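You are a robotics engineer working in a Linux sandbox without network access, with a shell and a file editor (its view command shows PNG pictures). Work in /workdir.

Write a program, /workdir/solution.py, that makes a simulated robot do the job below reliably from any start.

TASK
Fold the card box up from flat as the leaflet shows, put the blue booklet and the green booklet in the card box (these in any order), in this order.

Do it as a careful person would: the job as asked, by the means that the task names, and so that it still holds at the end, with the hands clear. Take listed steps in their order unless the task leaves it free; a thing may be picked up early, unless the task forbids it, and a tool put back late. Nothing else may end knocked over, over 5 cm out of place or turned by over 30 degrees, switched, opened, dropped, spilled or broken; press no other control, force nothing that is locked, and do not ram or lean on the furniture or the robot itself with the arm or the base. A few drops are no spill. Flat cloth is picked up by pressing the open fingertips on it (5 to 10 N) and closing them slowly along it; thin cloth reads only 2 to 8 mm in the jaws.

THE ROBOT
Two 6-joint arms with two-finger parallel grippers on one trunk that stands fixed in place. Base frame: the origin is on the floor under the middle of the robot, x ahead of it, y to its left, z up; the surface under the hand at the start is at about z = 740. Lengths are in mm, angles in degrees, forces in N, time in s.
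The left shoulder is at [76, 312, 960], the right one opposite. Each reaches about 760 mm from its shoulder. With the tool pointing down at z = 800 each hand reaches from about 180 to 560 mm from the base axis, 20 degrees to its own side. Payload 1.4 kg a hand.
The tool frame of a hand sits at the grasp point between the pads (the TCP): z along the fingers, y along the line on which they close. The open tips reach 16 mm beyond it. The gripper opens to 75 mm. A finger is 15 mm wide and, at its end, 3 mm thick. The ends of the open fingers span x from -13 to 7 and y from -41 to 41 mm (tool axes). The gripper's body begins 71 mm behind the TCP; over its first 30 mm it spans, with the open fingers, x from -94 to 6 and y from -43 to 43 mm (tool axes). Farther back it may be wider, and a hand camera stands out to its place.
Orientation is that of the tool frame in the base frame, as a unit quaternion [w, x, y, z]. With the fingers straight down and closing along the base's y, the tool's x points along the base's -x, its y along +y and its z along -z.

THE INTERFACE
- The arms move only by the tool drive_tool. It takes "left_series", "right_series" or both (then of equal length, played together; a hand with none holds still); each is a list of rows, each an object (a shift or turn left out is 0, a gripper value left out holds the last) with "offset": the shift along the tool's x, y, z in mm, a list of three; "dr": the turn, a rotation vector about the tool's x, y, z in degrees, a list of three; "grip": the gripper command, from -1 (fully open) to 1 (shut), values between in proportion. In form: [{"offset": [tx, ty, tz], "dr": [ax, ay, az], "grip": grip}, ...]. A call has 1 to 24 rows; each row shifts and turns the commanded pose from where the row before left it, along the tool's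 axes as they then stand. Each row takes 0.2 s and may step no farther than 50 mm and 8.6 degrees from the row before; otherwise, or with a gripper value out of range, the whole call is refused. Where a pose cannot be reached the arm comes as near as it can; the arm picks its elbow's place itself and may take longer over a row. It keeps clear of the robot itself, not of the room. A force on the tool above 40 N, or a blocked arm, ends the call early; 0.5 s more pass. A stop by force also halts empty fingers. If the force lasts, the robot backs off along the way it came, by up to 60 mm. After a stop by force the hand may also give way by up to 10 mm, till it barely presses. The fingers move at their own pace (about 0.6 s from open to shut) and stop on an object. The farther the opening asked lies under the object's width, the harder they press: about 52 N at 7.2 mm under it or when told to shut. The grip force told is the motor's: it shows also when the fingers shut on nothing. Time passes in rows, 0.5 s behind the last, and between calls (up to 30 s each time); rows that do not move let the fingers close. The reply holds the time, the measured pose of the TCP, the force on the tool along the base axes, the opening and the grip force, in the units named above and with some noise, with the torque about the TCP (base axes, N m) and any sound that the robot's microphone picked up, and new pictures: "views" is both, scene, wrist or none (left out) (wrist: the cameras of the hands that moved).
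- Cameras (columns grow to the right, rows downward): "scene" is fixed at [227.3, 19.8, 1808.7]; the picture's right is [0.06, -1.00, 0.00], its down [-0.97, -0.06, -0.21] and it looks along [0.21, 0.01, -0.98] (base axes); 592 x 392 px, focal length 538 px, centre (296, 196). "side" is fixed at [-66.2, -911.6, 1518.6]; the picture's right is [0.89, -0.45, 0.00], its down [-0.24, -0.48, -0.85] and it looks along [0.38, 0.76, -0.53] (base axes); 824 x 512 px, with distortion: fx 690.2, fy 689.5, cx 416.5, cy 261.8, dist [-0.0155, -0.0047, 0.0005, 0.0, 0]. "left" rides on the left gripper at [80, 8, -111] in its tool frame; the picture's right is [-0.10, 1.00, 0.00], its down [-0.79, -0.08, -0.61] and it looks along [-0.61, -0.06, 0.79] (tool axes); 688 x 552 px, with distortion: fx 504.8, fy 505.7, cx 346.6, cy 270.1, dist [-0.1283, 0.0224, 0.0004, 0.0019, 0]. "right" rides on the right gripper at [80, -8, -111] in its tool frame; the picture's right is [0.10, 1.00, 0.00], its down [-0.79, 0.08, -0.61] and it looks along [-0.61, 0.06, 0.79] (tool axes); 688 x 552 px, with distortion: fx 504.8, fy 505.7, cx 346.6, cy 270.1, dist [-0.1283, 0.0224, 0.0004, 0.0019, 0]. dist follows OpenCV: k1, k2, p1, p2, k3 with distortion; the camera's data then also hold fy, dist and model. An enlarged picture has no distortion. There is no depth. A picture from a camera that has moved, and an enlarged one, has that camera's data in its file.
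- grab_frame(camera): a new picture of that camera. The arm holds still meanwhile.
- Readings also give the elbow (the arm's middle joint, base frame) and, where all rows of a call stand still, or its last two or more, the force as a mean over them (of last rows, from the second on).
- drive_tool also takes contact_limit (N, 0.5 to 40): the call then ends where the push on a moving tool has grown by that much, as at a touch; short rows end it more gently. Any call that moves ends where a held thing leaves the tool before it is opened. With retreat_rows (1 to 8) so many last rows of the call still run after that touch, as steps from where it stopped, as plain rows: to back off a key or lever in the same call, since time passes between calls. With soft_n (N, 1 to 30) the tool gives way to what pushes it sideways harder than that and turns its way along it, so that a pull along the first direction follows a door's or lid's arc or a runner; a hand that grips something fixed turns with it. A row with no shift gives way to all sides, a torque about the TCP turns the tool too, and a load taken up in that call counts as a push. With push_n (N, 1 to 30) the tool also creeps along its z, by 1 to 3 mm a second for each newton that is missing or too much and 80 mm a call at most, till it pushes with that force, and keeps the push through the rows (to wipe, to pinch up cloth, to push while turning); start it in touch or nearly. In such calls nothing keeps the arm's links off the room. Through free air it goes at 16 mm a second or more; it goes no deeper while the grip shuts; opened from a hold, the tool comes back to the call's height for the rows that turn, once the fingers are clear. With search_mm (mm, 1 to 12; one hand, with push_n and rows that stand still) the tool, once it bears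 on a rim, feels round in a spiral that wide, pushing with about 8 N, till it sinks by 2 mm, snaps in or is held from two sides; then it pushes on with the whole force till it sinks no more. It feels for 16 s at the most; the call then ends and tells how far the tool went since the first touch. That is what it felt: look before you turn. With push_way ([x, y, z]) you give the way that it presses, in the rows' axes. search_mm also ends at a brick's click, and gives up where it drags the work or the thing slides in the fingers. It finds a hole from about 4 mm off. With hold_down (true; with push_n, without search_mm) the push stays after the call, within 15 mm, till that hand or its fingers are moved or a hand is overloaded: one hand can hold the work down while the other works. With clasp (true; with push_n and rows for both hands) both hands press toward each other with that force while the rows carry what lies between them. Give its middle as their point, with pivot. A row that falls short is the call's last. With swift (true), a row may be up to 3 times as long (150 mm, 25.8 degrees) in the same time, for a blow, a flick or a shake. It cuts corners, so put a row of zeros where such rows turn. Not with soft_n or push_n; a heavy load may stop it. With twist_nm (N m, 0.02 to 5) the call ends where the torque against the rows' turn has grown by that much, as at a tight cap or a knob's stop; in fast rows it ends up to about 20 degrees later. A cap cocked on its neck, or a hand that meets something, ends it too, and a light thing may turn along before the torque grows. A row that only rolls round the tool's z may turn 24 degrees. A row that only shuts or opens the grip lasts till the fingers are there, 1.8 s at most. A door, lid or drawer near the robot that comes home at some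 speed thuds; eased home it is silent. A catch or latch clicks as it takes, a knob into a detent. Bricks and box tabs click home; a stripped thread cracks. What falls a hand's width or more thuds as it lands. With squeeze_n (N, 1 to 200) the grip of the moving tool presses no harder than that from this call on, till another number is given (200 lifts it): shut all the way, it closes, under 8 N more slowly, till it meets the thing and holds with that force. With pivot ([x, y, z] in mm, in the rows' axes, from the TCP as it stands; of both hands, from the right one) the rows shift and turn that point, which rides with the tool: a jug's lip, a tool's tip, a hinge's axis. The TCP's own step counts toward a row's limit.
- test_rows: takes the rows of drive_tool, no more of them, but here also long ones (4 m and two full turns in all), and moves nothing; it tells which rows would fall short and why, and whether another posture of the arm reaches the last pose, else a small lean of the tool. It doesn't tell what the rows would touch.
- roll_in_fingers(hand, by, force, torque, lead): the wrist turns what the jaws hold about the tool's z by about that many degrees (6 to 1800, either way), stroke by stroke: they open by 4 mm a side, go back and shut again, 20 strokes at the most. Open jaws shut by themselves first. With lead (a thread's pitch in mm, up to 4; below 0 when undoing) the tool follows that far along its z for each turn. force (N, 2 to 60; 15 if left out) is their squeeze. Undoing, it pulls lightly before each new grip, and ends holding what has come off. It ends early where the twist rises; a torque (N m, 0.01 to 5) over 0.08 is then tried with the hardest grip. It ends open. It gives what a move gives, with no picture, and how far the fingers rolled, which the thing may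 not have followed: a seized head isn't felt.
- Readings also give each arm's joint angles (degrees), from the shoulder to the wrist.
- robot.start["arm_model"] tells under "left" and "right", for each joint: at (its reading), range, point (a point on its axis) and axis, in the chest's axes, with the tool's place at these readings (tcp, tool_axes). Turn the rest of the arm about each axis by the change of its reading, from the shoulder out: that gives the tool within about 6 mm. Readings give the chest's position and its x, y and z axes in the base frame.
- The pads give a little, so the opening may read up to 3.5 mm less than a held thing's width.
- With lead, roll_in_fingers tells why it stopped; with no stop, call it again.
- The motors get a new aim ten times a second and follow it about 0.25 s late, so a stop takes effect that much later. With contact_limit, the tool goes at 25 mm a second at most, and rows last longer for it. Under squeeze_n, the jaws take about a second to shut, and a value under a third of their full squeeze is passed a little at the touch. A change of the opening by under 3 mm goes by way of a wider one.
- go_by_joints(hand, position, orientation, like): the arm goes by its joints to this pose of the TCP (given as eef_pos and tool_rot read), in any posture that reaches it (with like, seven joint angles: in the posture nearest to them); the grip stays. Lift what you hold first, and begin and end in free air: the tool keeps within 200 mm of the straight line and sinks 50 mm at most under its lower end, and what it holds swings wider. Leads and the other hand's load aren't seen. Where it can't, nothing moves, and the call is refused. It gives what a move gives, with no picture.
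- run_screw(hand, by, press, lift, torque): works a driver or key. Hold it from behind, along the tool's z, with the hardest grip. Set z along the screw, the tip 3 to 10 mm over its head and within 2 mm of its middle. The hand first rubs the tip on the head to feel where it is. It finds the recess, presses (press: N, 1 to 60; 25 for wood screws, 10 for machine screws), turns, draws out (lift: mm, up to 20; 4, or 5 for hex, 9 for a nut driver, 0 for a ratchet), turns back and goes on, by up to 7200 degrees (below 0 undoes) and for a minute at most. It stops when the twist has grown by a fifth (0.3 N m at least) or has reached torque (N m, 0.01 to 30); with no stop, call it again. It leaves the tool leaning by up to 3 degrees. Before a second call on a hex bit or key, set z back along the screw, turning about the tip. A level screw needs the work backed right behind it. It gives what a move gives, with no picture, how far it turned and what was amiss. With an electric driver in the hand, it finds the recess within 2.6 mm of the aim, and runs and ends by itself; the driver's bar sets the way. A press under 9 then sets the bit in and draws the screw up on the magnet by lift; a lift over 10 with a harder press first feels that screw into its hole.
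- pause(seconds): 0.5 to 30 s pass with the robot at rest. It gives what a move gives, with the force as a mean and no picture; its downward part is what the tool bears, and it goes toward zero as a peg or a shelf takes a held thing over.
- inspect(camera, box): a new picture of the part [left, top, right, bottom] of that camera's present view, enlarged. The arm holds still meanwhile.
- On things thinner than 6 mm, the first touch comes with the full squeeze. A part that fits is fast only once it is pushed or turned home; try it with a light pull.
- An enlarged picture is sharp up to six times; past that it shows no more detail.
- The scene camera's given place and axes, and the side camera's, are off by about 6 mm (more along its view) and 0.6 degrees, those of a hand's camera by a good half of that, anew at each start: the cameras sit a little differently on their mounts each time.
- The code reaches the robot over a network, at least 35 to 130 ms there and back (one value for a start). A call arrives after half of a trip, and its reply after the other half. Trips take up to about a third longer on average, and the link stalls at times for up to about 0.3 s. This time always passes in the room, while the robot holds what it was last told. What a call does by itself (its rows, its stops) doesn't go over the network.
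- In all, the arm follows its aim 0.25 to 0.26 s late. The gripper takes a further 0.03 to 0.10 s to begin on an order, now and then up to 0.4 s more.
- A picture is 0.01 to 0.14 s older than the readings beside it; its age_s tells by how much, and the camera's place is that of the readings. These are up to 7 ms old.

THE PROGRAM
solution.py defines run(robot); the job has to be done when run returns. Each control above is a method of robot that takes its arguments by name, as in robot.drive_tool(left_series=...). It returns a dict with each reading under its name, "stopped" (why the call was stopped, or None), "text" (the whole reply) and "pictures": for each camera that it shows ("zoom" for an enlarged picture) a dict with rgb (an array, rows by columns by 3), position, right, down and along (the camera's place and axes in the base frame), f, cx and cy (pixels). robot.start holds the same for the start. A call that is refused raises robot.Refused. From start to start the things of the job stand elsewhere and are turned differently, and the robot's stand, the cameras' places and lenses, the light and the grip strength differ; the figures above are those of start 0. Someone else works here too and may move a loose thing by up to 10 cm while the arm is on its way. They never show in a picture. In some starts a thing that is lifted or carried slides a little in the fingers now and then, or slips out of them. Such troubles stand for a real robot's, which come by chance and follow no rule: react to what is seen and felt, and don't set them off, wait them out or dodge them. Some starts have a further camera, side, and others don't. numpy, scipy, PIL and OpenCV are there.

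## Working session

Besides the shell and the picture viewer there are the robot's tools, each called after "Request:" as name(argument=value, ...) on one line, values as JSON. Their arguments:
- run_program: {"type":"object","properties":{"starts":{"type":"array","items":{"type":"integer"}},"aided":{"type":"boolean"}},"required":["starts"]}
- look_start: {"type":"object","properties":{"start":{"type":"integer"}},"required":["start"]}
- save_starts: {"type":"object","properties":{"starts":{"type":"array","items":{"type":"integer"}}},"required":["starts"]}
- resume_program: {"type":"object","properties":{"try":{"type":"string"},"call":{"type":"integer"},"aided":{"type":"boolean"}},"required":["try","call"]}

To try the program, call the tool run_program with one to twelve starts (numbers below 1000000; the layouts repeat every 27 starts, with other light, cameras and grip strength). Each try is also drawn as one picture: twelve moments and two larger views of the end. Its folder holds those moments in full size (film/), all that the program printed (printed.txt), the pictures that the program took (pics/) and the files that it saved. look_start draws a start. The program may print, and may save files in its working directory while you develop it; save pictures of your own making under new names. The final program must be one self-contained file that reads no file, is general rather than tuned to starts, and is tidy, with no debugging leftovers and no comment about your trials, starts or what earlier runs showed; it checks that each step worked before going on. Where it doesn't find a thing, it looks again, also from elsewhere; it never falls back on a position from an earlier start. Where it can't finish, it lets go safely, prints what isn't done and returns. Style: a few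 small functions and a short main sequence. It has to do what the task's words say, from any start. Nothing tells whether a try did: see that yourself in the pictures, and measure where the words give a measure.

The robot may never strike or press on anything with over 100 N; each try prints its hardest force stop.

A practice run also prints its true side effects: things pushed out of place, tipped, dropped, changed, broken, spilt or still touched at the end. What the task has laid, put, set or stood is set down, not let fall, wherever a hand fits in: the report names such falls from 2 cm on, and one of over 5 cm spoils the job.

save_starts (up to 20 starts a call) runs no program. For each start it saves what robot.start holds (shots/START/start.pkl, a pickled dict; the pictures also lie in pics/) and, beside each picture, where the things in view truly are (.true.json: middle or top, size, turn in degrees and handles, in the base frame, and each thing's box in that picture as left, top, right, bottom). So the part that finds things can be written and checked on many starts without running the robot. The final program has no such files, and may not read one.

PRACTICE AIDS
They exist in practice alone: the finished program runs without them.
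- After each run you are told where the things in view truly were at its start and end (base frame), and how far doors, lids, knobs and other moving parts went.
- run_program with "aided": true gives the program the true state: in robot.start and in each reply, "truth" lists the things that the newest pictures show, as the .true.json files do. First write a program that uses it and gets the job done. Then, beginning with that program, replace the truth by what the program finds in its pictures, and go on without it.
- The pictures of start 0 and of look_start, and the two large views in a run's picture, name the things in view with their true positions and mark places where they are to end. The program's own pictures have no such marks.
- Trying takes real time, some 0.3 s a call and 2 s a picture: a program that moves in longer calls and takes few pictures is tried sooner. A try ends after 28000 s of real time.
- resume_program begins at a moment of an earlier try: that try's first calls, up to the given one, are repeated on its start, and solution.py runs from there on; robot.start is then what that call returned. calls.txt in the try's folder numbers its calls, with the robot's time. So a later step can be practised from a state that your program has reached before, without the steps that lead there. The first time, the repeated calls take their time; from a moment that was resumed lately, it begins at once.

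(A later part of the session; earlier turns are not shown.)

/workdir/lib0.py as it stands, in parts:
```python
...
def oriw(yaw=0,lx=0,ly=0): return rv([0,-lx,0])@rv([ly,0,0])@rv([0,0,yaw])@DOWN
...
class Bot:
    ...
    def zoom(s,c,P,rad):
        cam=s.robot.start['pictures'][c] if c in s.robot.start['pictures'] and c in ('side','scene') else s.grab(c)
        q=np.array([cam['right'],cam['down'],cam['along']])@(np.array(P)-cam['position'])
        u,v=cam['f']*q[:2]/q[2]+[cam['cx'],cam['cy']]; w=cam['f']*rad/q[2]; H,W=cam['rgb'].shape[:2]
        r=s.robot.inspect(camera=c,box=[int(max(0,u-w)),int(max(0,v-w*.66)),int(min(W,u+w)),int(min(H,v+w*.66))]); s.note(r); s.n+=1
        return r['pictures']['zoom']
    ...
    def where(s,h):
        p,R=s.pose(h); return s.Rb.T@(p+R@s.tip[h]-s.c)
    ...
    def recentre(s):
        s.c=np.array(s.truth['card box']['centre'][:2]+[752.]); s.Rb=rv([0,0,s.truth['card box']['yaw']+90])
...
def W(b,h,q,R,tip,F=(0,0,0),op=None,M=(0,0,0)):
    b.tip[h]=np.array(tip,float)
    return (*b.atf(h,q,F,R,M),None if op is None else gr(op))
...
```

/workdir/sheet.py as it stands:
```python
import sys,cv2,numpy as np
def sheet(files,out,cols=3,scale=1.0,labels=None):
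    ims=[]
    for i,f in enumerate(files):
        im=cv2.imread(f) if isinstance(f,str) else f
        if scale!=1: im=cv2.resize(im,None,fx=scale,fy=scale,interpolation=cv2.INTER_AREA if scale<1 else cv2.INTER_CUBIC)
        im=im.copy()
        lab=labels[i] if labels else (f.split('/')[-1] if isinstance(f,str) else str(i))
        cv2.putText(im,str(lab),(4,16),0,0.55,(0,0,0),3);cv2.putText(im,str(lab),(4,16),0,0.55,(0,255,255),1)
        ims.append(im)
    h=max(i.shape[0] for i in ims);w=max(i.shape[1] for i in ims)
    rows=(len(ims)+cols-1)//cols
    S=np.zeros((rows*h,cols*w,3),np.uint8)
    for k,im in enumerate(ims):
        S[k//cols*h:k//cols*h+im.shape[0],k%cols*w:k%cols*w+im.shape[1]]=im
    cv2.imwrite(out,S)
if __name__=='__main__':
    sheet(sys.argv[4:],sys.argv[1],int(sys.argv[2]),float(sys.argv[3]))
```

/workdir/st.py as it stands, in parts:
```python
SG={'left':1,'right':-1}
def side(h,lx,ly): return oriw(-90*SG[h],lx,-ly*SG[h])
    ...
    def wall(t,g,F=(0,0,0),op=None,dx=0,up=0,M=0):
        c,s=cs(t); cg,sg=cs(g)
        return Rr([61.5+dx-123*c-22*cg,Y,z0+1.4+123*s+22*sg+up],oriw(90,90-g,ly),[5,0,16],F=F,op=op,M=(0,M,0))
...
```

```bash
cd /workdir; cat lib0.py; echo ------; cat st.py; echo -----; cat e25.py
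```

```text
import numpy as np, pickle, re
from scipy.spatial.transform import Rotation as Rot
np.set_printoptions(linewidth=200,formatter={'float':lambda x:'%g'%(round(x,1)+0)})
_f=open('log.txt','w')
def print(*a,sep=' '): _f.write(sep.join(map(str,a))+'\n'); _f.flush()
DOWN=np.diag([-1.,1,-1])
def rv(v): return Rot.from_rotvec(np.radians(v)).as_matrix()
def vec(R): return np.degrees(Rot.from_matrix(R).as_rotvec())
def ori(yaw=0,lx=0,ly=0): return rv([ly,-lx,0])@rv([0,0,yaw])@DOWN
def oriw(yaw=0,lx=0,ly=0): return rv([0,-lx,0])@rv([ly,0,0])@rv([0,0,yaw])@DOWN
def orie(yaw=0,lx=0,ly=0): return rv([ly,0,0])@rv([0,-lx,0])@rv([0,0,yaw])@DOWN
def gr(mm): return 1-mm/37.5
class Short(Exception): pass
def run(robot):
    try: main(robot)
    except Short: pass
class Bot:
    def __init__(s,robot):
        s.robot=robot; s.r=robot.start; s.n=0; s.truth={}; s.note(robot.start)
        s.cmd={h:s.pose(h) for h in ('left','right')}; s.tip={h:np.array([0,0,16.]) for h in s.cmd}; s.c=np.array(s.truth['card box']['centre'][:2]+[752.])
    def note(s,r):
        if 'left_eef_pos' in r: s.r=r
        for t in r.get('truth',[]): s.truth[t['name']]=t
        for l in r['text'].split('\n'):
            if not re.match(r'taken|stops so far|time_s|(left|right)_|chest|stopped|\w+ joints allow|.*times; it has|truth',l) and l.strip():
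                print('   NOTE',l[:200]); m=re.search(r'short by ([\d.]+) mm and ([\d.]+)',l)
                if m and (float(m[1])>8 or float(m[2])>5): raise Short
    def pose(s,h):
        w,x,y,z=s.r[h+'_tool_rot']; return np.array(s.r[h+'_eef_pos']),Rot.from_quat([x,y,z,w]).as_matrix()
    def rows(s,h,way,step=40,turn=8,grip=None):
        p,R=s.cmd[h]; out=[]
        for q,Q,*g in way:
            if g and g[0] is not None: grip=g[0]
            q=np.array(q,float); Q=R if Q is None else Q
            d=vec(R.T@Q); n=int(max(1,np.ceil(np.linalg.norm(q-p)/step),np.ceil(np.linalg.norm(d)/turn)))
            dp=(q-p)/n
            for i in range(n):
                row={'offset':(R.T@dp).tolist(),'dr':(d/n).tolist()}
                if grip is not None: row['grip']=grip
                p=p+dp; R=R@rv(d/n); out.append((row,(p,R)))
        return out
    def go(s,step=40,turn=8,grip=None,tag='',quiet=False,**kw):
        ways={h:kw.pop(h) for h in ('left','right') if h in kw}
        S={h:s.rows(h,w if isinstance(w,list) else [w],step,turn,grip) for h,w in ways.items()}
        n=max(map(len,S.values())); c0=dict(s.cmd)
        for h in S: S[h]+=[({'offset':[0,0,0]},S[h][-1][1])]*(n-len(S[h]))
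        for i in range(0,n,24):
            r=s.robot.drive_tool(**{h+'_series':[x[0] for x in S[h][i:i+24]] for h in S},**kw); s.note(r); s.n+=1
            for h in S: s.cmd[h]=S[h][i:i+24][-1][1]
            if r['stopped']:
                print('   STOP',r['stopped'][11:60]) if 'as was asked' not in r['stopped'] else 0
                k=int(re.search(r'row (\d+)',r['stopped']).group(1))-1+i
                for h in S:
                    a,A=S[h][k-1][1] if k else c0[h]; e=S[h][k][1][0]-a
                    t=np.clip((s.pose(h)[0]-a)@e/(e@e+1e-9),-5,1)
                    s.cmd[h]=(a+t*e,A) if 'on the row' in r['stopped'] else s.pose(h)
                break
        if not quiet:
            for h in S: s.show(h,tag)
        return r
    def show(s,h,tag=''):
        p,R=s.pose(h); q,Q=s.cmd[h]
        print(s.n,tag,h[0],s.where(h).round(),'e',(p-q).round(),'F',np.array(s.r[h+'_contact_force']).round(),'op',round(s.r[h+'_opening']),[v for k,v in s.r.items() if 'sound' in k or 'heard' in k] or '',s.angles())
    def angles(s):
        o=[]
        for n,t in s.truth.items():
            if 'now' in t and abs(t['now'])>0.5: o.append(''.join(w[0] for w in n.split()[2:])+'=%d'%t['now'])
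        b=s.truth.get('card box')
        return ' '.join(o)+' box %d %d %d y%d t%d'%(*(np.array(b['centre'])-s.c),b['yaw']+90,b['tilt'])
    def grab(s,c):
        r=s.robot.grab_frame(camera=c); s.note(r); s.n+=1; return r['pictures'][c]
    def zoom(s,c,P,rad):
        cam=s.robot.start['pictures'][c] if c in s.robot.start['pictures'] and c in ('side','scene') else s.grab(c)
        q=np.array([cam['right'],cam['down'],cam['along']])@(np.array(P)-cam['position'])
        u,v=cam['f']*q[:2]/q[2]+[cam['cx'],cam['cy']]; w=cam['f']*rad/q[2]; H,W=cam['rgb'].shape[:2]
        r=s.robot.inspect(camera=c,box=[int(max(0,u-w)),int(max(0,v-w*.66)),int(min(W,u+w)),int(min(H,v+w*.66))]); s.note(r); s.n+=1
        return r['pictures']['zoom']
    def hold(s,h,n=8):
        R=s.cmd[h][1]
        r=s.robot.drive_tool(**{h+'_series':[{'offset':[0,0,0]}]*3},push_n=n,push_way=(R.T@[0,0,-1]).tolist(),hold_down=True); s.note(r); s.n+=1
        s.show(h,'hold')
    def touch(s,h,d=(0,0,-40),lim=5):
        return s.go(**{h:(s.cmd[h][0]+d,None)},contact_limit=lim,step=4,tag='touch')
    def at(s,h,q,R=None):
        R=s.cmd[h][1] if R is None else R
        return s.c+s.Rb@q-R@s.tip[h],R
    def to(s,h,*qs,R=None,**kw):
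        return s.go(**{h:[s.at(h,np.array(q,float),R) for q in qs]},**kw)
    def where(s,h):
        p,R=s.pose(h); return s.Rb.T@(p+R@s.tip[h]-s.c)
    def push(s,h,d,n,way=(0,0,-1),step=8,tag='push',**kw):
        R=s.cmd[h][1]; way=np.array(way,float); way/=np.linalg.norm(way)
        r=s.go(**{h:[s.cmd[h]]*2+[(s.cmd[h][0]+d,None)]},push_n=n,push_way=(R.T@way).tolist(),step=step,tag=tag,**kw)
        if 'chest axes' in r['text'] and r['text'].split('chest axes')[1].count('\n'): print('   ',r['text'].split('chest axes')[1].split('\n',1)[1][:200])
        return r
    def recentre(s):
        s.c=np.array(s.truth['card box']['centre'][:2]+[752.]); s.Rb=rv([0,0,s.truth['card box']['yaw']+90])
    Rb=np.eye(3)
    def atf(s,h,q,F=(0,0,0),R=None,M=(0,0,0)):
        if not hasattr(s,'arm'): s.arm={k:Arm(ARM[k]) for k in s.cmd}
        R=s.nom[h] if R is None else R; s.nom[h]=R
        p,R=s.at(h,np.array(q,float),s.Rb@R); F=s.Rb@np.array(F,float)
        return s.arm[h].loaded(p,R,F,np.cross(R@s.tip[h]/1e3,F)+s.Rb@M)
    nom={}
    def tof(s,h,q,F=(0,0,0),R=None,M=(0,0,0),**kw):
        return s.go(**{h:s.atf(h,q,F,R,M)},**kw)
ARM={'left': {'at': [-36.76, 4.89, 0.0, 91.1, 83.58, 90.56, -36.42], 'range': [[-148.0, 173.0], [-88.0, 118.0], [0.0, 0.0], [2.0, 175.0], [-88.0, 88.0], [2.0, 178.0], [-118.0, 118.0]], 'point': [[60.0, 300.0, -40.9], [76.0, 311.9, 0.0], [76.0, 311.9, 0.0], [94.1, 325.4, 263.0], [294.3, 475.0, 297.1], [326.4, 499.0, 223.4], [294.8, 475.8, 187.8]], 'axis': [[0.0, 0.0, -1.0], [-0.5984, 0.8012, 0.0], [0.0, 0.0, 0.0], [-0.5984, 0.8012, 0.0], [-0.5984, 0.8012, 0.0], [0.8012, 0.5984, 0.0075], [-0.0001, -0.0123, 0.9999]], 'slides': [False, False, False, False, False, False, False], 'tcp': [250.8, 477.1, 56.8], 'tool_axes': [[-1.0, -0.0059, -0.0002], [-0.0059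, 0.9999, 0.0123], [0.0001, 0.0123, -0.9999]]}, 'right': {'at': [31.43, 16.24, 0.0, 89.53, 74.4, 90.2, 31.22], 'range': [[-148.0, 173.0], [-88.0, 118.0], [0.0, 0.0], [2.0, 175.0], [-88.0, 88.0], [2.0, 178.0], [-118.0, 118.0]], 'point': [[60.0, -300.0, -40.9], [77.1, -289.6, 0.0], [77.1, -289.6, 0.0], [140.1, -251.0, 253.5], [355.2, -119.6, 244.6], [388.7, -99.1, 170.5], [355.0, -119.9, 135.3]], 'axis': [[0.0, 0.0, 1.0], [-0.5214, 0.8533, 0.0], [0.0, 0.0, 0.0], [-0.5214, 0.8533, 0.0], [-0.5214, 0.8533, 0.0], [-0.8533, -0.5214, 0.0029], [-0.0006, -0.0045, -1.0]], 'slides': [False, False, False, False, False, False, False], 'tcp': [310.9, -120.6, 4.4], 'tool_axes': [[-1.0, -0.0037, 0.0007], [-0.0037, 1.0, -0.0045], [-0.0006, -0.0045, -1.0]]}}
class Arm:
    K=np.array([80,80,80,10,10,10.])
    def __init__(s,m):
        J=[0,1,3,4,5,6]; s.a=np.array(m['axis'])[J]; s.a/=np.linalg.norm(s.a,axis=1)[:,None]
        s.p=np.array(m['point'])[J]+[0,0,960]; s.at=np.array(m['at'])[J]; s.rg=np.array(m['range'])[J]
        s.tcp=np.array(m['tcp'])+[0,0,960]; s.R=Rot.from_matrix(np.array(m['tool_axes']).T).as_matrix(); s.q=np.array([30,50,90,40,90,0.])
    def fk(s,q):
        R=np.eye(3); t=np.zeros(3); A=[];P=[]
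        for a,p,d in zip(s.a,s.p,q-s.at):
            A.append(R@a); P.append(R@p+t); r=rv(a*d); t=R@(p-r@p)+t; R=R@r
        p=R@s.tcp+t; A=np.array(A)
        return p,R@s.R,np.c_[np.cross(A,p-P)/1e3,A].T
    def ik(s,p,R):
        q=np.array([30,50,90,40,90,0.]); W=np.array([1,1,1,.2,.2,.2])
        for i in range(40):
            a,A,J=s.fk(q); e=np.r_[(p-a)/1e3,np.radians(vec(R@A.T))]*W; J=J*W[:,None]
            if np.linalg.norm(e)<1e-4: break
            d=np.degrees(np.linalg.solve(J.T@J+1e-4*np.eye(6),J.T@e)); q=np.clip(q+d/max(1,abs(d).max()/20),*s.rg.T)
        return q,1e3*np.linalg.norm(e)
    def loaded(s,p,R,F,M):
        q,e=s.ik(p,R); a,A,J=s.fk(q); b,B,_=s.fk(q+np.degrees(J.T@np.r_[F,M]/s.K))
        return p+b-a,B@A.T@R

def W(b,h,q,R,tip,F=(0,0,0),op=None,M=(0,0,0)):
    b.tip[h]=np.array(tip,float)
    return (*b.atf(h,q,F,R,M),None if op is None else gr(op))
def cs(a): a=np.radians(a); return np.cos(a),np.sin(a)
def load(b,h):
    A=b.arm[h]; q,_=A.ik(*b.pose(h)); qc,_=A.ik(*b.cmd[h]); p,R,J=A.fk(q); d=R@b.tip[h]/1e3
    Jt=J[:3]+np.cross(J[3:].T,d).T; tau=A.K*np.radians(qc-q); w=1/np.array([1,1,1,.25,.25,.25])
    return b.Rb.T@np.linalg.lstsq(Jt.T*w[:,None],tau*w,rcond=None)[0]
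------
SG={'left':1,'right':-1}
def side(h,lx,ly): return oriw(-90*SG[h],lx,-ly*SG[h])
def fing(h,s,op): return [5,s*SG[h]*op/2,16]   # pad of the finger on box side s (x sign)
T=[5,0,16]
def ang(b,n): return b.truth['card box '+n]['now']
def wait(b,t): b.note(b.robot.pause(seconds=t)); b.n+=1
def hold(b,h,x,y,P=15,fx=0,fy=0,ly=36):
    R=side(h,0,ly); b.go(**{h:[W(b,h,[x,y,75],R,T,op=0),W(b,h,[x,y,16],R,T)]},quiet=True)
    b.go(**{h:[W(b,h,[x,y,3],R,T),W(b,h,[x,y,3],R,T,F=[fx,fy,-P])]},step=8,tag='hold'); b.held=(x,y,R)
def unhold(b,h):
    x,y,R=b.held; b.go(**{h:[W(b,h,[x,y,10],R,T),W(b,h,[x,y,75],R,T),W(b,h,[x,y+SG[h]*90,110],R,T)]},step=25,quiet=True)
def wipe(b,h,s,Y,rest,al=8,op=40,r=33):
    R=side(h,-s*al,36); P=fing(h,s,op); ca,sa=cs(al); k=np.array([-s,1,1.]); D=48-r
    def pad(p,N):
        c,n=cs(p); return W(b,h,np.array([-63.5-48*c+D*sa,Y,1.4+48*n-D*ca])*k,R,P,F=N*np.array([1,0,.4*c])*k)
    def tip(p,r,N):
        c,n=cs(p); return W(b,h,np.array([-61.5-r*c,Y,1.4+r*n])*k,R,P,F=N*np.array([n,0,c])*k)
    c,n=cs(rest); x=s*(61.5+48*c+12)
    b.go(**{h:[W(b,h,[x,Y,75],R,P,op=op),W(b,h,[x,Y,max(7,48*n-14)],R,P)]},step=25,quiet=True)
    b.go(**{h:[pad(p,1.5+2.5*i/4) for i,p in enumerate(np.linspace(rest,85,5))]},step=12,quiet=True)
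    N=4; aim=None; rc=r; o=[]
    for i in range(22):
        q=b.where(h)*k+[61.5,0,-1.4]; rm=np.hypot(q[0],q[2]); p=np.degrees(np.arctan2(q[2],-q[0]))%360
        if aim: N=max(2,N+.22*np.radians(aim-p)*r); rc=np.clip(rc+.5*(r-rm),r-7,r+7)
        o.append('%d/%d r%d N%.0f'%(p,ang(b,'front wall' if s<0 else 'back wall'),rm,N))
        if p>150 or (N>9 and p>122) or N>13: break
        aim=p+11; b.go(**{h:tip(aim,rc,N)},step=15,quiet=True)
    print(*o,sep=' | '); wait(b,5)
    b.go(**{h:[tip(115,r,N/3),tip(90,r,0),W(b,h,[s*78,Y,35],R,P),W(b,h,[s*78,Y,75],R,P),W(b,h,[s*78,Y+SG[h]*90,110],R,P)]},step=15,tag='rest')
def raise_front(b):
    b.recentre(); L=lambda *a,**k: W(b,'left',*a,**k); Rr=lambda *a,**k: W(b,'right',*a,**k)
    Y=-5; ly=33
    b.go(right=([300,-250,880],oriw(90,4,3)),quiet=True)
    hold(b,'left',94,32,fx=-3,ly=33)
    def ff(t,N,T): c,s=cs(t); return np.array([N*c+T*s,0,-N*s+T*c])
    P=[5,37.5,16]; R0=oriw(90,5,ly)
    def pad(t,a,D,N):
        c,s=cs(t); ca,sa=cs(a)
        return Rr([61.5-171*c+D*sa,Y,171*s+z0-D*ca],oriw(90,a,ly),P,F=ff(t,N,min(2,.5+t/14)))
    for k in range(4):
        b.go(right=[Rr([-128,Y,40],R0,P,op=75),Rr([-125,Y,12],R0,P)],quiet=True); b.go(right=Rr([-122,Y,0],R0,P,F=[0,0,-3]),step=4,quiet=True)
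        z0=b.where('right')[2]
        b.go(right=Rr([-110,Y,z0],R0,P,F=[5.5,0,-3]),step=5,quiet=True)
        b.go(right=[pad(t,5,0,N) for t,N in ((8,6),(21,7),(36,7))],step=50,tag='flick')
        b.go(right=[Rr([-125,Y,90],R0,P),Rr([-135,Y,20],oriw(90,12,ly),P)],step=30,quiet=True)
        t0=ang(b,'back wall')
        if t0>2: break
    else: raise Short
    D=min(20,171*cs(t0)[1]-3)
    b.go(right=[Rr([-122,Y,171*cs(t0)[1]+z0-D],None,P),pad(t0,12,D,3.5)],step=8,quiet=True)
    b.go(right=[pad(t0+(25-t0)*k/3,12+13*k/3,D,3.5) for k in (1,2,3)],step=25,quiet=True)
    b.go(right=[pad(31,29,D/2+14,2),pad(35,32,30,1),pad(38,35,32,0)],step=15,quiet=True)
    def wall(t,g,F=(0,0,0),op=None,dx=0,up=0,M=0):
        c,s=cs(t); cg,sg=cs(g)
        return Rr([61.5+dx-123*c-22*cg,Y,z0+1.4+123*s+22*sg+up],oriw(90,90-g,ly),[5,0,16],F=F,op=op,M=(0,M,0))
    b.go(right=[wall(50,55,op=g) for g in (60,40,20,0,0,0,0)],tag='shut')
    if ang(b,'back wall')<35: raise Short
    b.go(right=[wall(58,66,F=ff(58,0,2)),wall(68,76,F=ff(68,0,2))],step=12,tag='68'); wait(b,3)
    b.go(right=[wall(58,64),wall(46,56)],step=15,quiet=True)
    b.go(left=[L([95,32,12],None,T),L([110,62,60],None,T),L([70,120,130],None,T)],step=25,quiet=True)
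    dx=np.clip(400-b.c[0],-80,0)
    b.go(right=[wall(30,60,dx=dx/2),wall(15,65,dx=dx),wall(0,75,dx=dx,F=[0,0,-2]),wall(0,98,dx=dx,F=[0,0,-3])],step=15,tag='down'); wait(b,2)
    b.go(right=[wall(0,80,dx=dx,up=2)]+[wall(0,80,dx=dx,up=4,op=40)]*2+[wall(0,80,dx=dx,up=60),Rr([dx-80,-110,110],None,T)],step=15,tag='open')
def walls(b):
    b.recentre(); hold(b,'left',40,32,fx=-2); wipe(b,'right',-1,-20,ang(b,'front wall')); unhold(b,'left')
    b.recentre(); hold(b,'right',-35,-22,fx=2); wipe(b,'left',1,28,ang(b,'back wall'))
def ear(b,h,sx,top,t):
    sy=SG[h]; R=side(h,0,27); P=[-2,0,16]
    def at(p,z=24,r=38,off=10):
        c,s=cs(p); return W(b,h,[sx*(67-r*s+off*c),sy*(90+r*c+off*s),z],R,P,op=0)
    b.go(**{h:[at(-20,80),at(-20)]},step=25,quiet=True)
    b.go(**{h:[at(p) for p in np.arange(top%15-10,top+1,15)]},step=12,tag='ear'); wait(b,t)
    b.go(**{h:[at(top-25),at(top-45,30),at(top-50,80)]},step=15,tag='rest')
def ears(b):
    ear(b,'left',1,155,3); ear(b,'left',-1,165,3); b.go(left=W(b,'left',[0,140,110],None,T),quiet=True)
    unhold(b,'right'); b.recentre(); hold(b,'left',0,25,P=12)
    ear(b,'right',1,160,3); ear(b,'right',-1,170,1); b.zoom('side',b.c+[0,0,30],200)
-----
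def main(robot):
    b=Bot(robot); raise_front(b); walls(b); ears(b)
```

```bash
cd /workdir; cat last.sh; ls runs | tail -5; ls runs/039*; ls runs/039*/pics runs/039*/film; cat runs/039*/log.txt; cat runs/039*/calls.txt | tail -8 | cut -c1-200; ls start0 start0/pics
```

```text
#!/bin/bash
# usage: last.sh [cols scale]  -> prints log, makes sheet of pics
d=$(ls -d runs/* | tail -1); echo $d; cut -c1-220 $d/log.txt; tail -5 $d/printed.txt
f=$(ls $d/pics/*.png | grep -v /000_ | sort); [ -n "$f" ] && python3 sheet.py view/a.png ${1:-4} ${2:-0.6} $f
035_start2
036_start2
037_start2
038_start2
039_start2
calls.txt
film
film.png
log.txt
pics
printed.txt
solution.py
runs/039_start2/film:
00_0s.png
01_12s.png
02_24s.png
03_35s.png
04_48s.png
05_60s.png
06_82s.png
07_97s.png
08_109s.png
09_122s.png
10_138s.png
11_148s.png

runs/039_start2/pics:
000_left.json
000_left.png
000_right.json
000_right.png
000_scene.json
000_scene.png
000_side.json
000_side.png
091_zoom.json
091_zoom.png
3 hold l [88 32 1] e [63 -34 60] F [1 0 16] op 0   box 0 0 2 y0 t0
7 flick r [-82 -9 91] e [-50 -2 -22] F [-8 -2 1] op 75  fw=4 bw=29 box 8 0 33 y0 t30
12 shut r [-36 -7 107] e [-6 -2 -7] F [-1 0 0] op 2  fw=7 bw=45 box 19 -1 47 y1 t46
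13 68 r [13 -7 140] e [-12 -4 -8] F [-3 0 -2] op 2  fw=2 bw=68 box 40 0 60 y1 t70
17 down r [-66 -6 26] e [12 7 12] F [-2 -2 4] op 2  fw=92 bw=37 box -4 1 2 y1 t0
19 open r [-95 -109 110] e [1 1 0] F [0 1 0] op 40  fw=49 bw=36 box -4 1 1 y1 t0
21 hold l [36 32 2] e [56 -37 51] F [3 -1 14] op 0  fw=49 bw=36 box 0 0 1 y1 t0
86/84 r35 N4 | 96/95 r35 N4 | 106/104 r35 N4 | 116/115 r35 N4 | 127/127 r35 N4 | 131/130 r32 N5 | 132/131 r32 N7 | 132/131 r32 N8 | 134/132 r33 N9
33 rest r [-77 -109 110] e [1 1 0] F [1 2 0] op 40  fw=78 bw=36 box 1 0 1 y1 t0
36 hold r [-34 -28 0] e [25 36 41] F [-4 -1 14] op 0  fw=78 bw=36 box 0 0 1 y1 t0
86/80 r27 N4 | 90/82 r28 N5 | 97/84 r27 N5 | 109/87 r29 N5 | 112/89 r30 N6 | 118/93 r30 N7 | 123/98 r31 N8 | 128/105 r32 N8 | 132/109 r31 N9
48 rest l [76 119 108] e [-2 1 -2] F [0 -2 0] op 40  fw=78 bw=63 box -7 2 1 y5 t0
50 ear l [33 73 23] e [-4 8 0] F [-4 2 1] op 0  fw=78 lbe=136 bw=60 box -7 2 1 y5 t0
52 rest l [26 92 77] e [-2 2 -3] F [0 0 -1] op 0  fw=78 lbe=77 bw=58 box -7 2 1 y5 t0
54 ear l [-41 81 28] e [0 21 5] F [-3 5 4] op 0  lfe=116 fw=92 lwt=1 lbe=77 bw=58 box -5 1 1 y4 t0
56 rest l [-30 85 76] e [-2 2 -4] F [0 -1 -1] op 0  lfe=71 fw=76 lwt=1 lbe=77 bw=58 box -5 1 1 y4 t0
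60 hold l [2 28 3] e [37 -28 38] F [1 0 12] op 0  lfe=71 fw=76 lwt=1 lbe=77 bw=58 box 0 0 1 y4 t0
62 ear r [37 -68 22] e [-2 -6 -2] F [-2 -1 0] op 0  lfe=71 fw=76 lwt=1 rbe=134 lbe=77 bw=61 box 0 0 1 y4 t0
64 rest r [27 -87 77] e [-1 -1 -3] F [3 3 -1] op 0  lfe=71 fw=76 lwt=1 rbe=76 lbe=77 bw=59 box 0 0 1 y4 t0
66 ear r [-41 -63 24] e [4 -5 0] F [1 -1 1] op 0  rfe=146 lfe=71 fw=80 lwt=1 rbe=76 lbe=77 bw=59 box 0 0 1 y4 t0
68 rest r [-30 -82 78] e [-1 -3 -2] F [0 0 -2] op 0  rfe=79 lfe=71 fw=72 lwt=1 rbe=76 lbe=77 bw=59 box 0 0 1 y4 t0
62 134.1 s drive_tool
63 137.7 s pause
64 139.4 s drive_tool
65 141.6 s drive_tool
66 144.7 s drive_tool
67 146.3 s pause
68 148.0 s drive_tool
69 148.1 s inspect
start0:
pics

start0/pics:
000_left.json
000_left.png
000_right.json
000_right.png
000_scene.json
000_scene.png
000_side.json
000_side.png
```

View /workdir/runs/039_start2/pics/091_zoom.png

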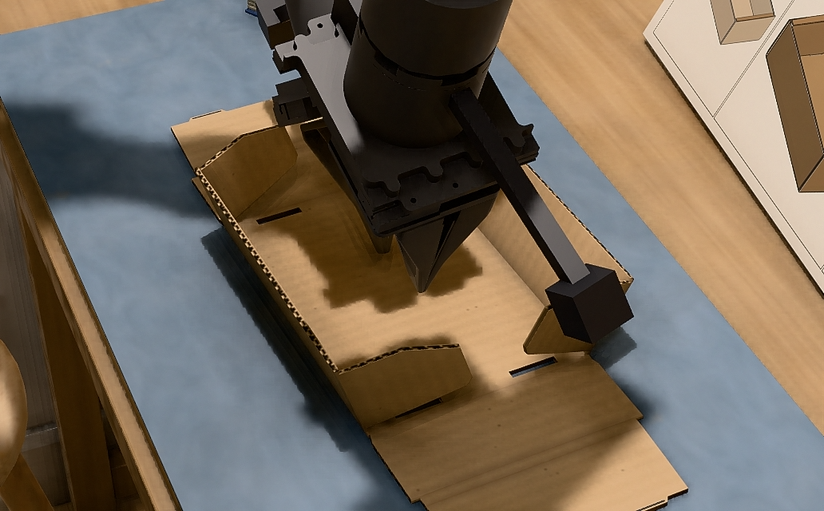

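View /workdir/start0/pics/000_side.png

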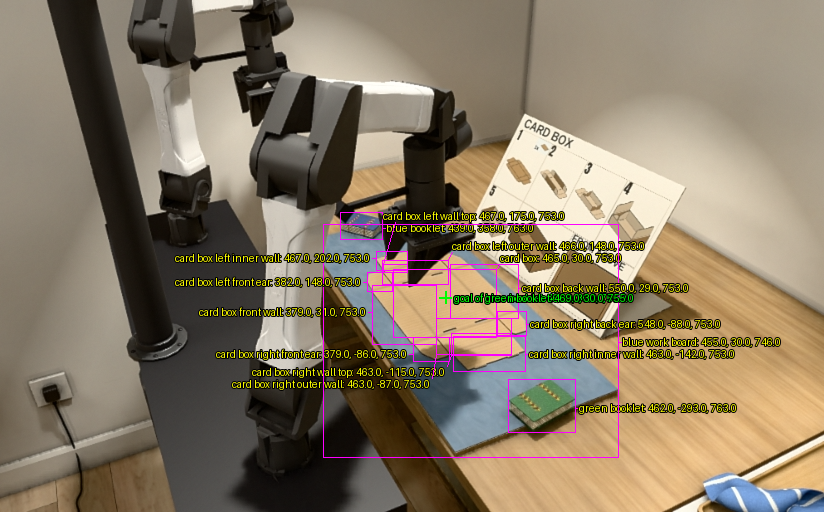

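```bash
cd /workdir; cat e15.py; cat runs/022*/log.txt | cut -c1-170 | head -50; cat e16.py
```

```text
def run(robot):
    b=Bot(robot); c=b.c
    b.tip['left']=np.array([5,0,16]); b.tip['right']=np.array([0,-37.5,16]); X=0
    b.go(left=b.atf('left',[0,40,80],R=oriw(-90,0,-30)),right=b.atf('right',[X,-210,80],R=DOWN),quiet=True)
    b.tof('left',[0,40,15],grip=1,quiet=True); b.tof('left',[0,40,3],step=4,quiet=True); b.tof('left',[0,40,3],F=[0,0,-16],step=5)
    def ht():
        a,t,i=[np.radians(b.truth['card box right '+n]['now']) for n in ('outer wall','wall top','inner wall')]
        return round(48*np.sin(a)+7*np.sin(a+t)+46*np.sin(a+t+i),1)
    def test(name,R,tip,g,N=5):
        b.recentre(); b.tip['right']=np.array(tip,float)
        b.tof('right',[X,-212,14],R=R,quiet=True,grip=g); b.tof('right',[X,-207,0],F=[0,0,-1.5],step=4,quiet=True); z0=b.where('right')[2]
        b.tof('right',[X,-194,z0],F=[0,N,-1.5],step=4,quiet=True); p0=b.where('right')
        b.tof('right',[X,-193,z0+18],F=[0,N,.5],step=10,quiet=True); h1=ht(); p1=b.where('right')
        b.go(right=[b.cmd['right']]*8,quiet=True); h2=ht(); p2=b.where('right')
        print(name,'in',p0.round(),'up',p1.round(),h1,'later',p2.round(),h2)
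        b.tof('right',[X,-212,22],quiet=True)
    for lx in (0,15,30):
        for al in (3,10,20):
            test('pad lx%d al%d'%(lx,al),orie(0,lx,al),[5,-37.5,16],-1)
    for lx in (10,30):
        for al in (-20,-10,0,10):
            test('shut lx%d al%d'%(lx,al),orie(0,lx,al),[5,3,16],1)
    for al in (-25,-15,-5,5):
        test('xface al%d'%al,orie(-90,0,al),[7,0,16],1)
4  l [-1 43 2] e [41 -32 44] F [-1 0 16] op 0   box 0 0 1 y0 t0
pad lx0 al3 in [0 -191 0] up [0 -191 15] 14.6 later [0 -191 15] 14.7
pad lx0 al10 in [-1 -191 1] up [0 -190 17] 17.3 later [0 -190 17] 17.4
pad lx0 al20 in [-1 -191 2] up [0 -190 18] 17.1 later [0 -190 18] 17.1
pad lx15 al3 in [-1 -191 -2] up [0 -190 14] 17.1 later [0 -190 15] 17.4
pad lx15 al10 in [-3 -190 -1] up [-2 -189 15] 16.6 later [-2 -189 15] 16.6
pad lx15 al20 in [-3 -190 0] up [-3 -189 16] 15.7 later [-3 -189 16] 15.8
pad lx30 al3 in [-3 -190 -3] up [-2 -189 13] 16.4 later [-2 -189 13] 16.4
pad lx30 al10 in [-4 -190 -2] up [-4 -189 14] 16.7 later [-4 -189 14] 16.7
pad lx30 al20 in [-6 -191 -1] up [-6 -190 12] 13.8 later [-6 -190 12] 13.9
shut lx10 al-20 in [-1 -193 -2] up [-1 -191 14] 17.3 later [-1 -191 15] 17.9
shut lx10 al-10 in [-1 -192 -1] up [0 -190 15] 16.7 later [-1 -190 15] 16.7
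shut lx10 al0 in [-2 -191 -1] up [-1 -189 14] 15.9 later [-1 -189 14] 15.9
shut lx10 al10 in [-1 -190 1] up [-1 -189 16] 15.2 later [-1 -188 16] 15.4
shut lx30 al-20 in [-2 -193 -4] up [-1 -190 12] 17.0 later [-1 -190 12] 17.2
shut lx30 al-10 in [-2 -191 -3] up [-2 -189 12] 15.0 later [-2 -189 12] 15.1
shut lx30 al0 in [-4 -190 -2] up [-3 -189 12] 15.3 later [-3 -188 12] 15.3
shut lx30 al10 in [-4 -190 -1] up [-4 -189 13] 14.9 later [-4 -189 13] 14.9
xface al-25 in [-1 -195 -1] up [-1 -194 14] 16.6 later [-1 -194 14] 16.7
xface al-15 in [-2 -194 -1] up [-2 -193 14] 16.0 later [-2 -192 14] 16.1
xface al-5 in [-1 -193 -1] up [-1 -192 14] 14.4 later [-1 -192 13] 14.4
xface al5 in [-2 -192 1] up [-2 -191 16] 17.0 later [-2 -191 16] 17.0
def run(robot):
    b=Bot(robot); c=b.c
    b.tip['left']=np.array([5,0,16]); b.tip['right']=np.array([0,-37.5,16]); X=0
    b.go(left=b.atf('left',[0,40,80],R=oriw(-90,0,-30)),right=b.atf('right',[X,-210,80],R=DOWN),quiet=True)
    b.tof('left',[0,40,15],grip=1,quiet=True); b.tof('left',[0,40,3],step=4,quiet=True); b.tof('left',[0,40,3],F=[0,0,-16],step=5)
    def ht():
        a,t,i=[np.radians(b.truth['card box right '+n]['now']) for n in ('outer wall','wall top','inner wall')]
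        return round(48*np.sin(a)+7*np.sin(a+t)+46*np.sin(a+t+i),1)
    def O(yaw,lx,al): return rv([0,0,yaw])@orie(0,lx,al)
    def test(name,R,Rs,H=22,N=5):
        b.recentre(); b.tip['right']=np.array([5,-37.5,16.])
        b.tof('right',[X,-212,14],R=R,quiet=True,grip=-1); b.tof('right',[X,-207,0],F=[0,0,-1.5],step=4,quiet=True); z0=b.where('right')[2]
        b.tof('right',[X,-194,z0],F=[0,N,-1.5],step=4,quiet=True); p0=b.where('right')
        b.tof('right',[X,p0[1]+2,z0+H],F=[0,N,.5],step=12,quiet=True); o=[(ht(),b.where('right').round())]
        for R in Rs:
            b.tof('right',[X,p0[1]+2,z0+H],F=[0,N-1,.5],R=R,turn=6,quiet=True); o+=[(ht(),b.where('right').round())]
        b.tof('right',[X,p0[1]+15,z0+8],F=[0,N-2,0],step=5,quiet=True); o+=[(ht(),b.where('right').round())]
        print(name,p0.round(),*o,b.angles())
        b.tof('right',[X,-215,16],quiet=True)
    test('lean lx15',O(0,15,10),[O(0,15,30),O(0,15,50)])
    test('lean lx0',O(0,0,3),[O(0,0,30),O(0,0,50)])
    test('lean lx30',O(0,30,3),[O(0,30,30),O(0,30,50)])
    for yaw in (0,10,-10):
        test('roll 10>-20 yaw%d'%yaw,O(yaw,10,10),[O(yaw,-20,15),O(0,-20,50)])
        test('roll 0>30 yaw%d'%yaw,O(yaw,0,10),[O(yaw,30,15),O(0,30,50)])
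```

```bash
cd /workdir
cat > e26.py <<'E'
def flap(b,h,X=0):
    sy=SG[h]
    def at(u,z,l,op=0,fu=0,fz=0):   # inner finger's tip
        return W(b,h,[X,sy*u,z],oriw(0,0,-l*sy),[0,-sy*op/2,16],F=[0,-sy*fu,fz],op=op)
    def out(u,z,l,op,fu=0,fz=0):   # outer finger's tip
        return W(b,h,[X,sy*u,z],oriw(0,0,-l*sy),[0,sy*op/2,16],F=[0,-sy*fu,fz],op=op)
    def go(*w,step=15,**k): b.go(**{h:list(w)},step=step,**k)
    go(at(150,100,20),at(214,60,20),at(214,14,20),step=30,quiet=True); go(at(209,0,20,fz=-2),step=4); z0=b.where(h)[2]
    go(at(195,z0,20,fu=5,fz=-1.5),step=4)
    go(at(192,z0+20,20,fu=5,fz=.5),at(180,z0+38,24,fu=4.5),at(160,52,30,fu=3.5),step=25,tag='flick')
    go(at(135,62,45,fu=2),at(115,68,55,fu=2)); go(at(115,68,55,25,fu=2),*[at(115,68,55,50,fu=2)]*3)
    go(out(119,29,55,50,3,-1)); go(out(105,28,55,50,4,-2)); go(out(96,28,55,50,5,-2)); b.zoom('side',b.c+[0,sy*80,30],120)
    go(out(96,28,40,50,4,-3)); go(out(96,28,30,48,4,-4)); b.zoom('side',b.c+[0,sy*80,30],120)
    go(out(96,26,20,44,3,-4)); go(out(96,24,10,40,2,-4)); b.zoom('side',b.c+[0,sy*80,30],120)
    go(out(96,20,0,32,1,-4)); go(out(96,16,0,24,0,-3)); go(*[out(96,16,0,12,0,-3)]*3);  go(*[out(95,16,0,0,0,-3)]*4); b.zoom('side',b.c+[0,sy*80,30],120)
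    go(*[out(101,16,0,24)]*3); go(out(101,90,0,24)); b.zoom('side',b.c+[0,sy*80,30],120)
def main(robot):
    b=Bot(robot); b.recentre()
    b.cmd['left']=W(b,'left',[0,25,3],side('left',0,36),T,F=[0,0,-12])[:2]
    flap(b,'right')
E
cat lib0.py st.py e26.py > solution.py
```

```text
(no output)
```

Request:
resume_program(try="039_start2", call=68, aided=true)

```text
start 2: the program ran to its end; ended at 175 s after 29 calls; force stops 0; side effects: order box is still touched; picture: runs/040_start2/film.png
truly, at the start (base frame, mm): card box middle [416.0, 18.0, 753.0], turned -90.0 degrees; blue booklet middle [472.0, 320.0, 763.0], turned -59.0 degrees; card box inside top [420.0, 18.0, 755.0], turned -90.0 degrees; green booklet middle [397.0, -329.0, 762.0], turned 54.0 degrees; card box right front ear middle [332.0, -100.0, 753.0], turned to 0.0 degrees (shut 90.0, open 0.0); card box left front ear middle [331.0, 134.0, 753.0], turned to 0.0 degrees (shut 90.0, open 0.0); card box right outer wall middle [417.0, -100.0, 753.0], turned to 0.0 degrees (shut 90.0, open 0.0); card box right wall top middle [417.0, -127.0, 753.0], turned to 0.0 degrees (shut 90.0, open 0.0); card box front wall middle [330.0, 17.0, 753.0], turned to -0.0 degrees (shut 90.0, open 0.0); card box left outer wall middle [415.0, 135.0, 753.0], turned to 0.0 degrees (shut 90.0, open 0.0); card box left wall top middle [415.0, 163.0, 753.0], turned to 0.0 degrees (shut 90.0, open 0.0); card box right inner wall middle [417.0, -154.0, 753.0], turned to 0.0 degrees (shut 90.0, open 0.0); card box left inner wall middle [415.0, 189.0, 753.0], turned to 0.0 degrees (shut 90.0, open 0.0); blue work board middle [406.0, 18.0, 746.0], turned -90.0 degrees; card box right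 back ear middle [501.0, -99.0, 753.0], turned to 0.0 degrees (shut 90.0, open 0.0); card box left back ear middle [500.0, 135.0, 753.0], turned to 0.0 degrees (shut 90.0, open 0.0)
truly, at the end (base frame, mm): card box middle [408.0, 20.0, 753.0], turned -86.0 degrees; blue booklet middle [472.0, 320.0, 763.0], turned -59.0 degrees; card box inside top [412.0, 20.0, 755.0], turned -86.0 degrees; green booklet middle [397.0, -330.0, 762.0], turned 54.0 degrees; blue work board middle [406.0, 18.0, 746.0], turned -90.0 degrees; card box left back ear middle [453.0, 120.0, 787.0], turned to 77.2 degrees (shut 90.0, open 0.0); card box back wall middle [483.0, 26.0, 774.0], turned to 57.7 degrees (shut 90.0, open 0.0); card box left front ear middle [357.0, 115.0, 783.0], turned to 71.7 degrees (shut 90.0, open 0.0); card box front wall middle [340.0, 15.0, 777.0], turned to 72.5 degrees (shut 90.0, open 0.0); card box left outer wall middle [400.0, 137.0, 753.0], turned to 0.0 degrees (shut 90.0, open 0.0); card box right front ear middle [372.0, -78.0, 783.0], turned to 78.9 degrees (shut 90.0, open 0.0); card box right back ear middle [467.0, -72.0, 787.0], turned to 76.0 degrees (shut 90.0, open 0.0); card box right outer wall middle [417.0, -97.0, 754.0], turned to 0.9 degrees (shut 90.0, open 0.0); card box left wall top middle [398.0, 165.0, 754.0], turned to 1.3 degrees (shut 90.0, open 0.0); card box right wall top middle [419.0, -124.0, 754.0], turned to 0.1 degrees (shut 90.0, open 0.0); card box right inner wall middle [421.0, -151.0, 755.0], turned to 0.0 degrees (shut 90.0, open 0.0)
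truly, parts that move: card box right front ear turns from 90 (shut) to 0 (open) degrees: 0 at the start, -0.5 to 146.9 on the way, 78.9 at the end; card box left front ear turns from 90 (shut) to 0 (open) degrees: 0 at the start, -6.2 to 128.4 on the way, 71.7 at the end; card box right outer wall turns from 90 (shut) to 0 (open) degrees: 0 at the start, 0 to 1 on the way, 0.9 at the end; card box right wall top turns from 90 (shut) to 0 (open) degrees: 0 at the start, 0 to 0.1 on the way, 0.1 at the end; card box front wall turns from 90 (shut) to 0 (open) degrees: -0 at the start, -0 to 134 on the way, 72.5 at the end; card box left outer wall turns from 90 (shut) to 0 (open) degrees: 0 at the start, 0 to 0.6 on the way, 0 at the end; card box left wall top turns from 90 (shut) to 0 (open) degrees: 0 at the start, 0 to 1.4 on the way, 1.3 at the end; card box right inner wall turns from 90 (shut) to 0 (open) degrees: 0 at the start, 0 to 0 on the way, 0 at the end
```

```bash
cd /workdir; ./last.sh 3 0.5
```

```text
runs/040_start2
2  r [2 -210 2] e [3 1 6] F [-2 -1 3] op 0  rfe=79 lbe=77 bw=59 lfe=71 fw=72 rbe=76 lwt=1 box 0 0 1 y4 t0
3  r [0 -192 3] e [3 -18 -2] F [2 -5 1] op 0  rfe=79 lbe=77 bw=59 lfe=71 fw=72 rbe=76 lwt=1 box 0 0 1 y4 t0
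4 flick r [-1 -145 58] e [0 0 0] F [0 -1 0] op 0  rfe=79 lbe=77 bw=59 lfe=71 fw=72 rbe=76 row=1 lwt=1 box 0 0 1 y4 t0
5  r [0 -109 75] e [2 1 4] F [-5 1 1] op 0  rfe=79 lbe=77 bw=59 lfe=71 fw=72 rbe=76 row=1 lwt=1 box 0 0 1 y4 t0
6  r [-1 -109 75] e [1 1 4] F [0 0 0] op 50  rfe=79 lbe=77 bw=59 lfe=71 fw=72 rbe=76 row=1 lwt=1 box 0 0 1 y4 t0
7  r [-2 -111 32] e [1 0 1] F [3 -1 -2] op 50  rfe=79 lbe=77 bw=59 lfe=71 fw=72 rbe=76 row=1 lwt=1 box 0 0 1 y4 t0
8  r [-3 -95 30] e [1 1 3] F [-4 0 2] op 50  rfe=79 lbe=77 bw=59 lfe=71 fw=72 rbe=76 row=1 lwt=1 box 0 0 1 y4 t0
9  r [-5 -82 31] e [0 2 2] F [-4 0 1] op 50  rfe=79 lbe=77 bw=59 lfe=71 fw=72 rbe=84 row=1 lwt=1 box 0 0 1 y4 t0
12  r [-6 -83 26] e [-2 2 1] F [-2 -2 0] op 50  rfe=79 lbe=77 bw=60 lfe=71 fw=72 rbe=84 row=1 lwt=1 box 0 0 1 y4 t0
13  r [-5 -82 26] e [-2 1 4] F [-3 -1 0] op 48  rfe=78 lbe=77 bw=58 lfe=71 fw=72 rbe=87 row=1 lwt=1 box 0 0 1 y4 t0
16  r [-4 -84 25] e [-2 1 6] F [-2 -1 1] op 44  rfe=78 lbe=77 bw=57 lfe=71 fw=72 rbe=88 row=1 lwt=1 box 0 0 1 y4 t0
17  r [-2 -87 19] e [-1 1 4] F [-3 -2 2] op 39  rfe=78 lbe=77 bw=57 lfe=71 fw=72 rbe=92 row=1 lwt=1 box 0 0 1 y4 t0
20  r [1 -90 15] e [2 1 5] F [3 2 -1] op 32  rfe=78 lbe=77 bw=57 lfe=71 fw=72 rbe=92 row=1 lwt=1 box 0 0 1 y4 t0
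21  r [0 -93 12] e [1 4 4] F [1 1 0] op 24  rfe=78 lbe=77 bw=57 lfe=71 fw=72 rbe=91 row=0 lwt=1 box 0 0 1 y4 t0
22  r [-2 -95 9] e [0 3 1] F [1 1 0] op 12  rfe=78 lbe=77 bw=57 lfe=71 fw=72 rbe=88 row=0 lwt=1 box 0 0 1 y4 t0
23  r [-2 -94 9] e [0 3 1] F [1 2 0] op 0  rfe=78 lbe=77 bw=57 lfe=71 fw=72 rbe=89 row=0 lwt=1 box 0 0 1 y4 t0
26  r [0 -102 17] e [0 -1 1] F [-1 0 0] op 24  rfe=78 lbe=77 bw=57 lfe=71 fw=72 rbe=80 row=0 lwt=1 box 0 0 1 y4 t0
27  r [1 -101 90] e [1 0 0] F [0 0 -1] op 24  rfe=78 lbe=77 bw=57 lfe=71 fw=72 rbe=76 row=0 lwt=1 box 0 0 1 y4 t0
```

```bash
cd /workdir; python3 - <<'E'
s=open('e26.py').read()
s=s.replace("go(at(150,100,20),at(214,60,20),at(214,14,20),step=30,quiet=True); go(at(209,0,20,fz=-2),step=4)","go(at(150,100,0),at(214,60,0),at(214,14,0),step=30,quiet=True); go(at(209,0,0,fz=-2),step=4)")
s=s.replace("go(at(195,z0,20,fu=5,fz=-1.5),step=4)","go(at(195,z0,0,fu=5,fz=-1.5),step=4)")
s=s.replace("go(at(192,z0+20,20,fu=5,fz=.5),at(180,z0+38,24,fu=4.5),at(160,52,30,fu=3.5),step=25,tag='flick')","go(at(193,z0+20,0,fu=5,fz=.5),at(183,z0+42,5,fu=5),step=25,tag='flick'); go(at(172,52,15,fu=4),at(160,56,30,fu=3.5))")
open('e26.py','w').write(s)
E
sed -i "s/if 'now' in t and abs(t\['now'\])>0.5: o.append/if 'now' in t and abs(t['now'])>1.5 and s.only in n+' ': o.append/; s/^    Rb=np.eye(3)/    Rb=np.eye(3); only=''/" lib0.py
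cat lib0.py st.py e26.py > solution.py
```

```text
(no output)
```

Request:
resume_program(try="039_start2", call=68, aided=true)

```text
start 2: the program ran to its end; ended at 176 s after 30 calls; force stops 0; side effects: order box is still touched; picture: runs/041_start2/film.png
truly, at the start (base frame, mm): card box middle [416.0, 18.0, 753.0], turned -90.0 degrees; blue booklet middle [472.0, 320.0, 763.0], turned -59.0 degrees; card box inside top [420.0, 18.0, 755.0], turned -90.0 degrees; green booklet middle [397.0, -329.0, 762.0], turned 54.0 degrees; card box right front ear middle [332.0, -100.0, 753.0], turned to 0.0 degrees (shut 90.0, open 0.0); card box left front ear middle [331.0, 134.0, 753.0], turned to 0.0 degrees (shut 90.0, open 0.0); card box right outer wall middle [417.0, -100.0, 753.0], turned to 0.0 degrees (shut 90.0, open 0.0); card box right wall top middle [417.0, -127.0, 753.0], turned to 0.0 degrees (shut 90.0, open 0.0); card box front wall middle [330.0, 17.0, 753.0], turned to -0.0 degrees (shut 90.0, open 0.0); card box left outer wall middle [415.0, 135.0, 753.0], turned to 0.0 degrees (shut 90.0, open 0.0); card box left wall top middle [415.0, 163.0, 753.0], turned to 0.0 degrees (shut 90.0, open 0.0); card box right inner wall middle [417.0, -154.0, 753.0], turned to 0.0 degrees (shut 90.0, open 0.0); card box left inner wall middle [415.0, 189.0, 753.0], turned to 0.0 degrees (shut 90.0, open 0.0); blue work board middle [406.0, 18.0, 746.0], turned -90.0 degrees; card box right back ear middle [501.0, -99.0, 753.0], turned to 0.0 degrees (shut 90.0, open 0.0); card box left back ear middle [500.0, 135.0, 753.0], turned to 0.0 degrees (shut 90.0, open 0.0)
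truly, at the end (base frame, mm): card box middle [409.0, 20.0, 753.0], turned -86.0 degrees; blue booklet middle [472.0, 320.0, 763.0], turned -59.0 degrees; card box inside top [413.0, 21.0, 755.0], turned -86.0 degrees; green booklet middle [397.0, -330.0, 762.0], turned 54.0 degrees; blue work board middle [406.0, 18.0, 746.0], turned -90.0 degrees; card box left back ear middle [452.0, 120.0, 787.0], turned to 77.2 degrees (shut 90.0, open 0.0); card box back wall middle [482.0, 26.0, 774.0], turned to 58.5 degrees (shut 90.0, open 0.0); card box left front ear middle [357.0, 115.0, 783.0], turned to 71.7 degrees (shut 90.0, open 0.0); card box front wall middle [340.0, 15.0, 777.0], turned to 72.4 degrees (shut 90.0, open 0.0); card box left outer wall middle [400.0, 137.0, 753.0], turned to 0.0 degrees (shut 90.0, open 0.0); card box right front ear middle [372.0, -78.0, 783.0], turned to 77.7 degrees (shut 90.0, open 0.0); card box right back ear middle [467.0, -72.0, 787.0], turned to 76.0 degrees (shut 90.0, open 0.0); card box right outer wall middle [417.0, -97.0, 754.0], turned to 0.2 degrees (shut 90.0, open 0.0); card box left wall top middle [398.0, 165.0, 754.0], turned to 1.3 degrees (shut 90.0, open 0.0); card box right wall top middle [419.0, -124.0, 754.0], turned to 0.9 degrees (shut 90.0, open 0.0); card box right inner wall middle [421.0, -151.0, 755.0], turned to 1.1 degrees (shut 90.0, open 0.0)
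truly, parts that move: card box right front ear turns from 90 (shut) to 0 (open) degrees: 0 at the start, 0 to 79.8 on the way, 77.7 at the end; card box left front ear turns from 90 (shut) to 0 (open) degrees: 0 at the start, 0 to 71.7 on the way, 71.7 at the end; card box right outer wall turns from 90 (shut) to 0 (open) degrees: 0 at the start, 0 to 0.2 on the way, 0.2 at the end; card box right wall top turns from 90 (shut) to 0 (open) degrees: 0 at the start, 0 to 0.9 on the way, 0.9 at the end; card box front wall turns from 90 (shut) to 0 (open) degrees: -0 at the start, -0 to 72.6 on the way, 72.4 at the end; card box left outer wall turns from 90 (shut) to 0 (open) degrees: 0 at the start, 0 to 0 on the way, 0 at the end; card box left wall top turns from 90 (shut) to 0 (open) degrees: 0 at the start, 0 to 1.3 on the way, 1.3 at the end; card box right inner wall turns from 90 (shut) to 0 (open) degrees: 0 at the start, 0 to 1.1 on the way, 1.1 at the end
```

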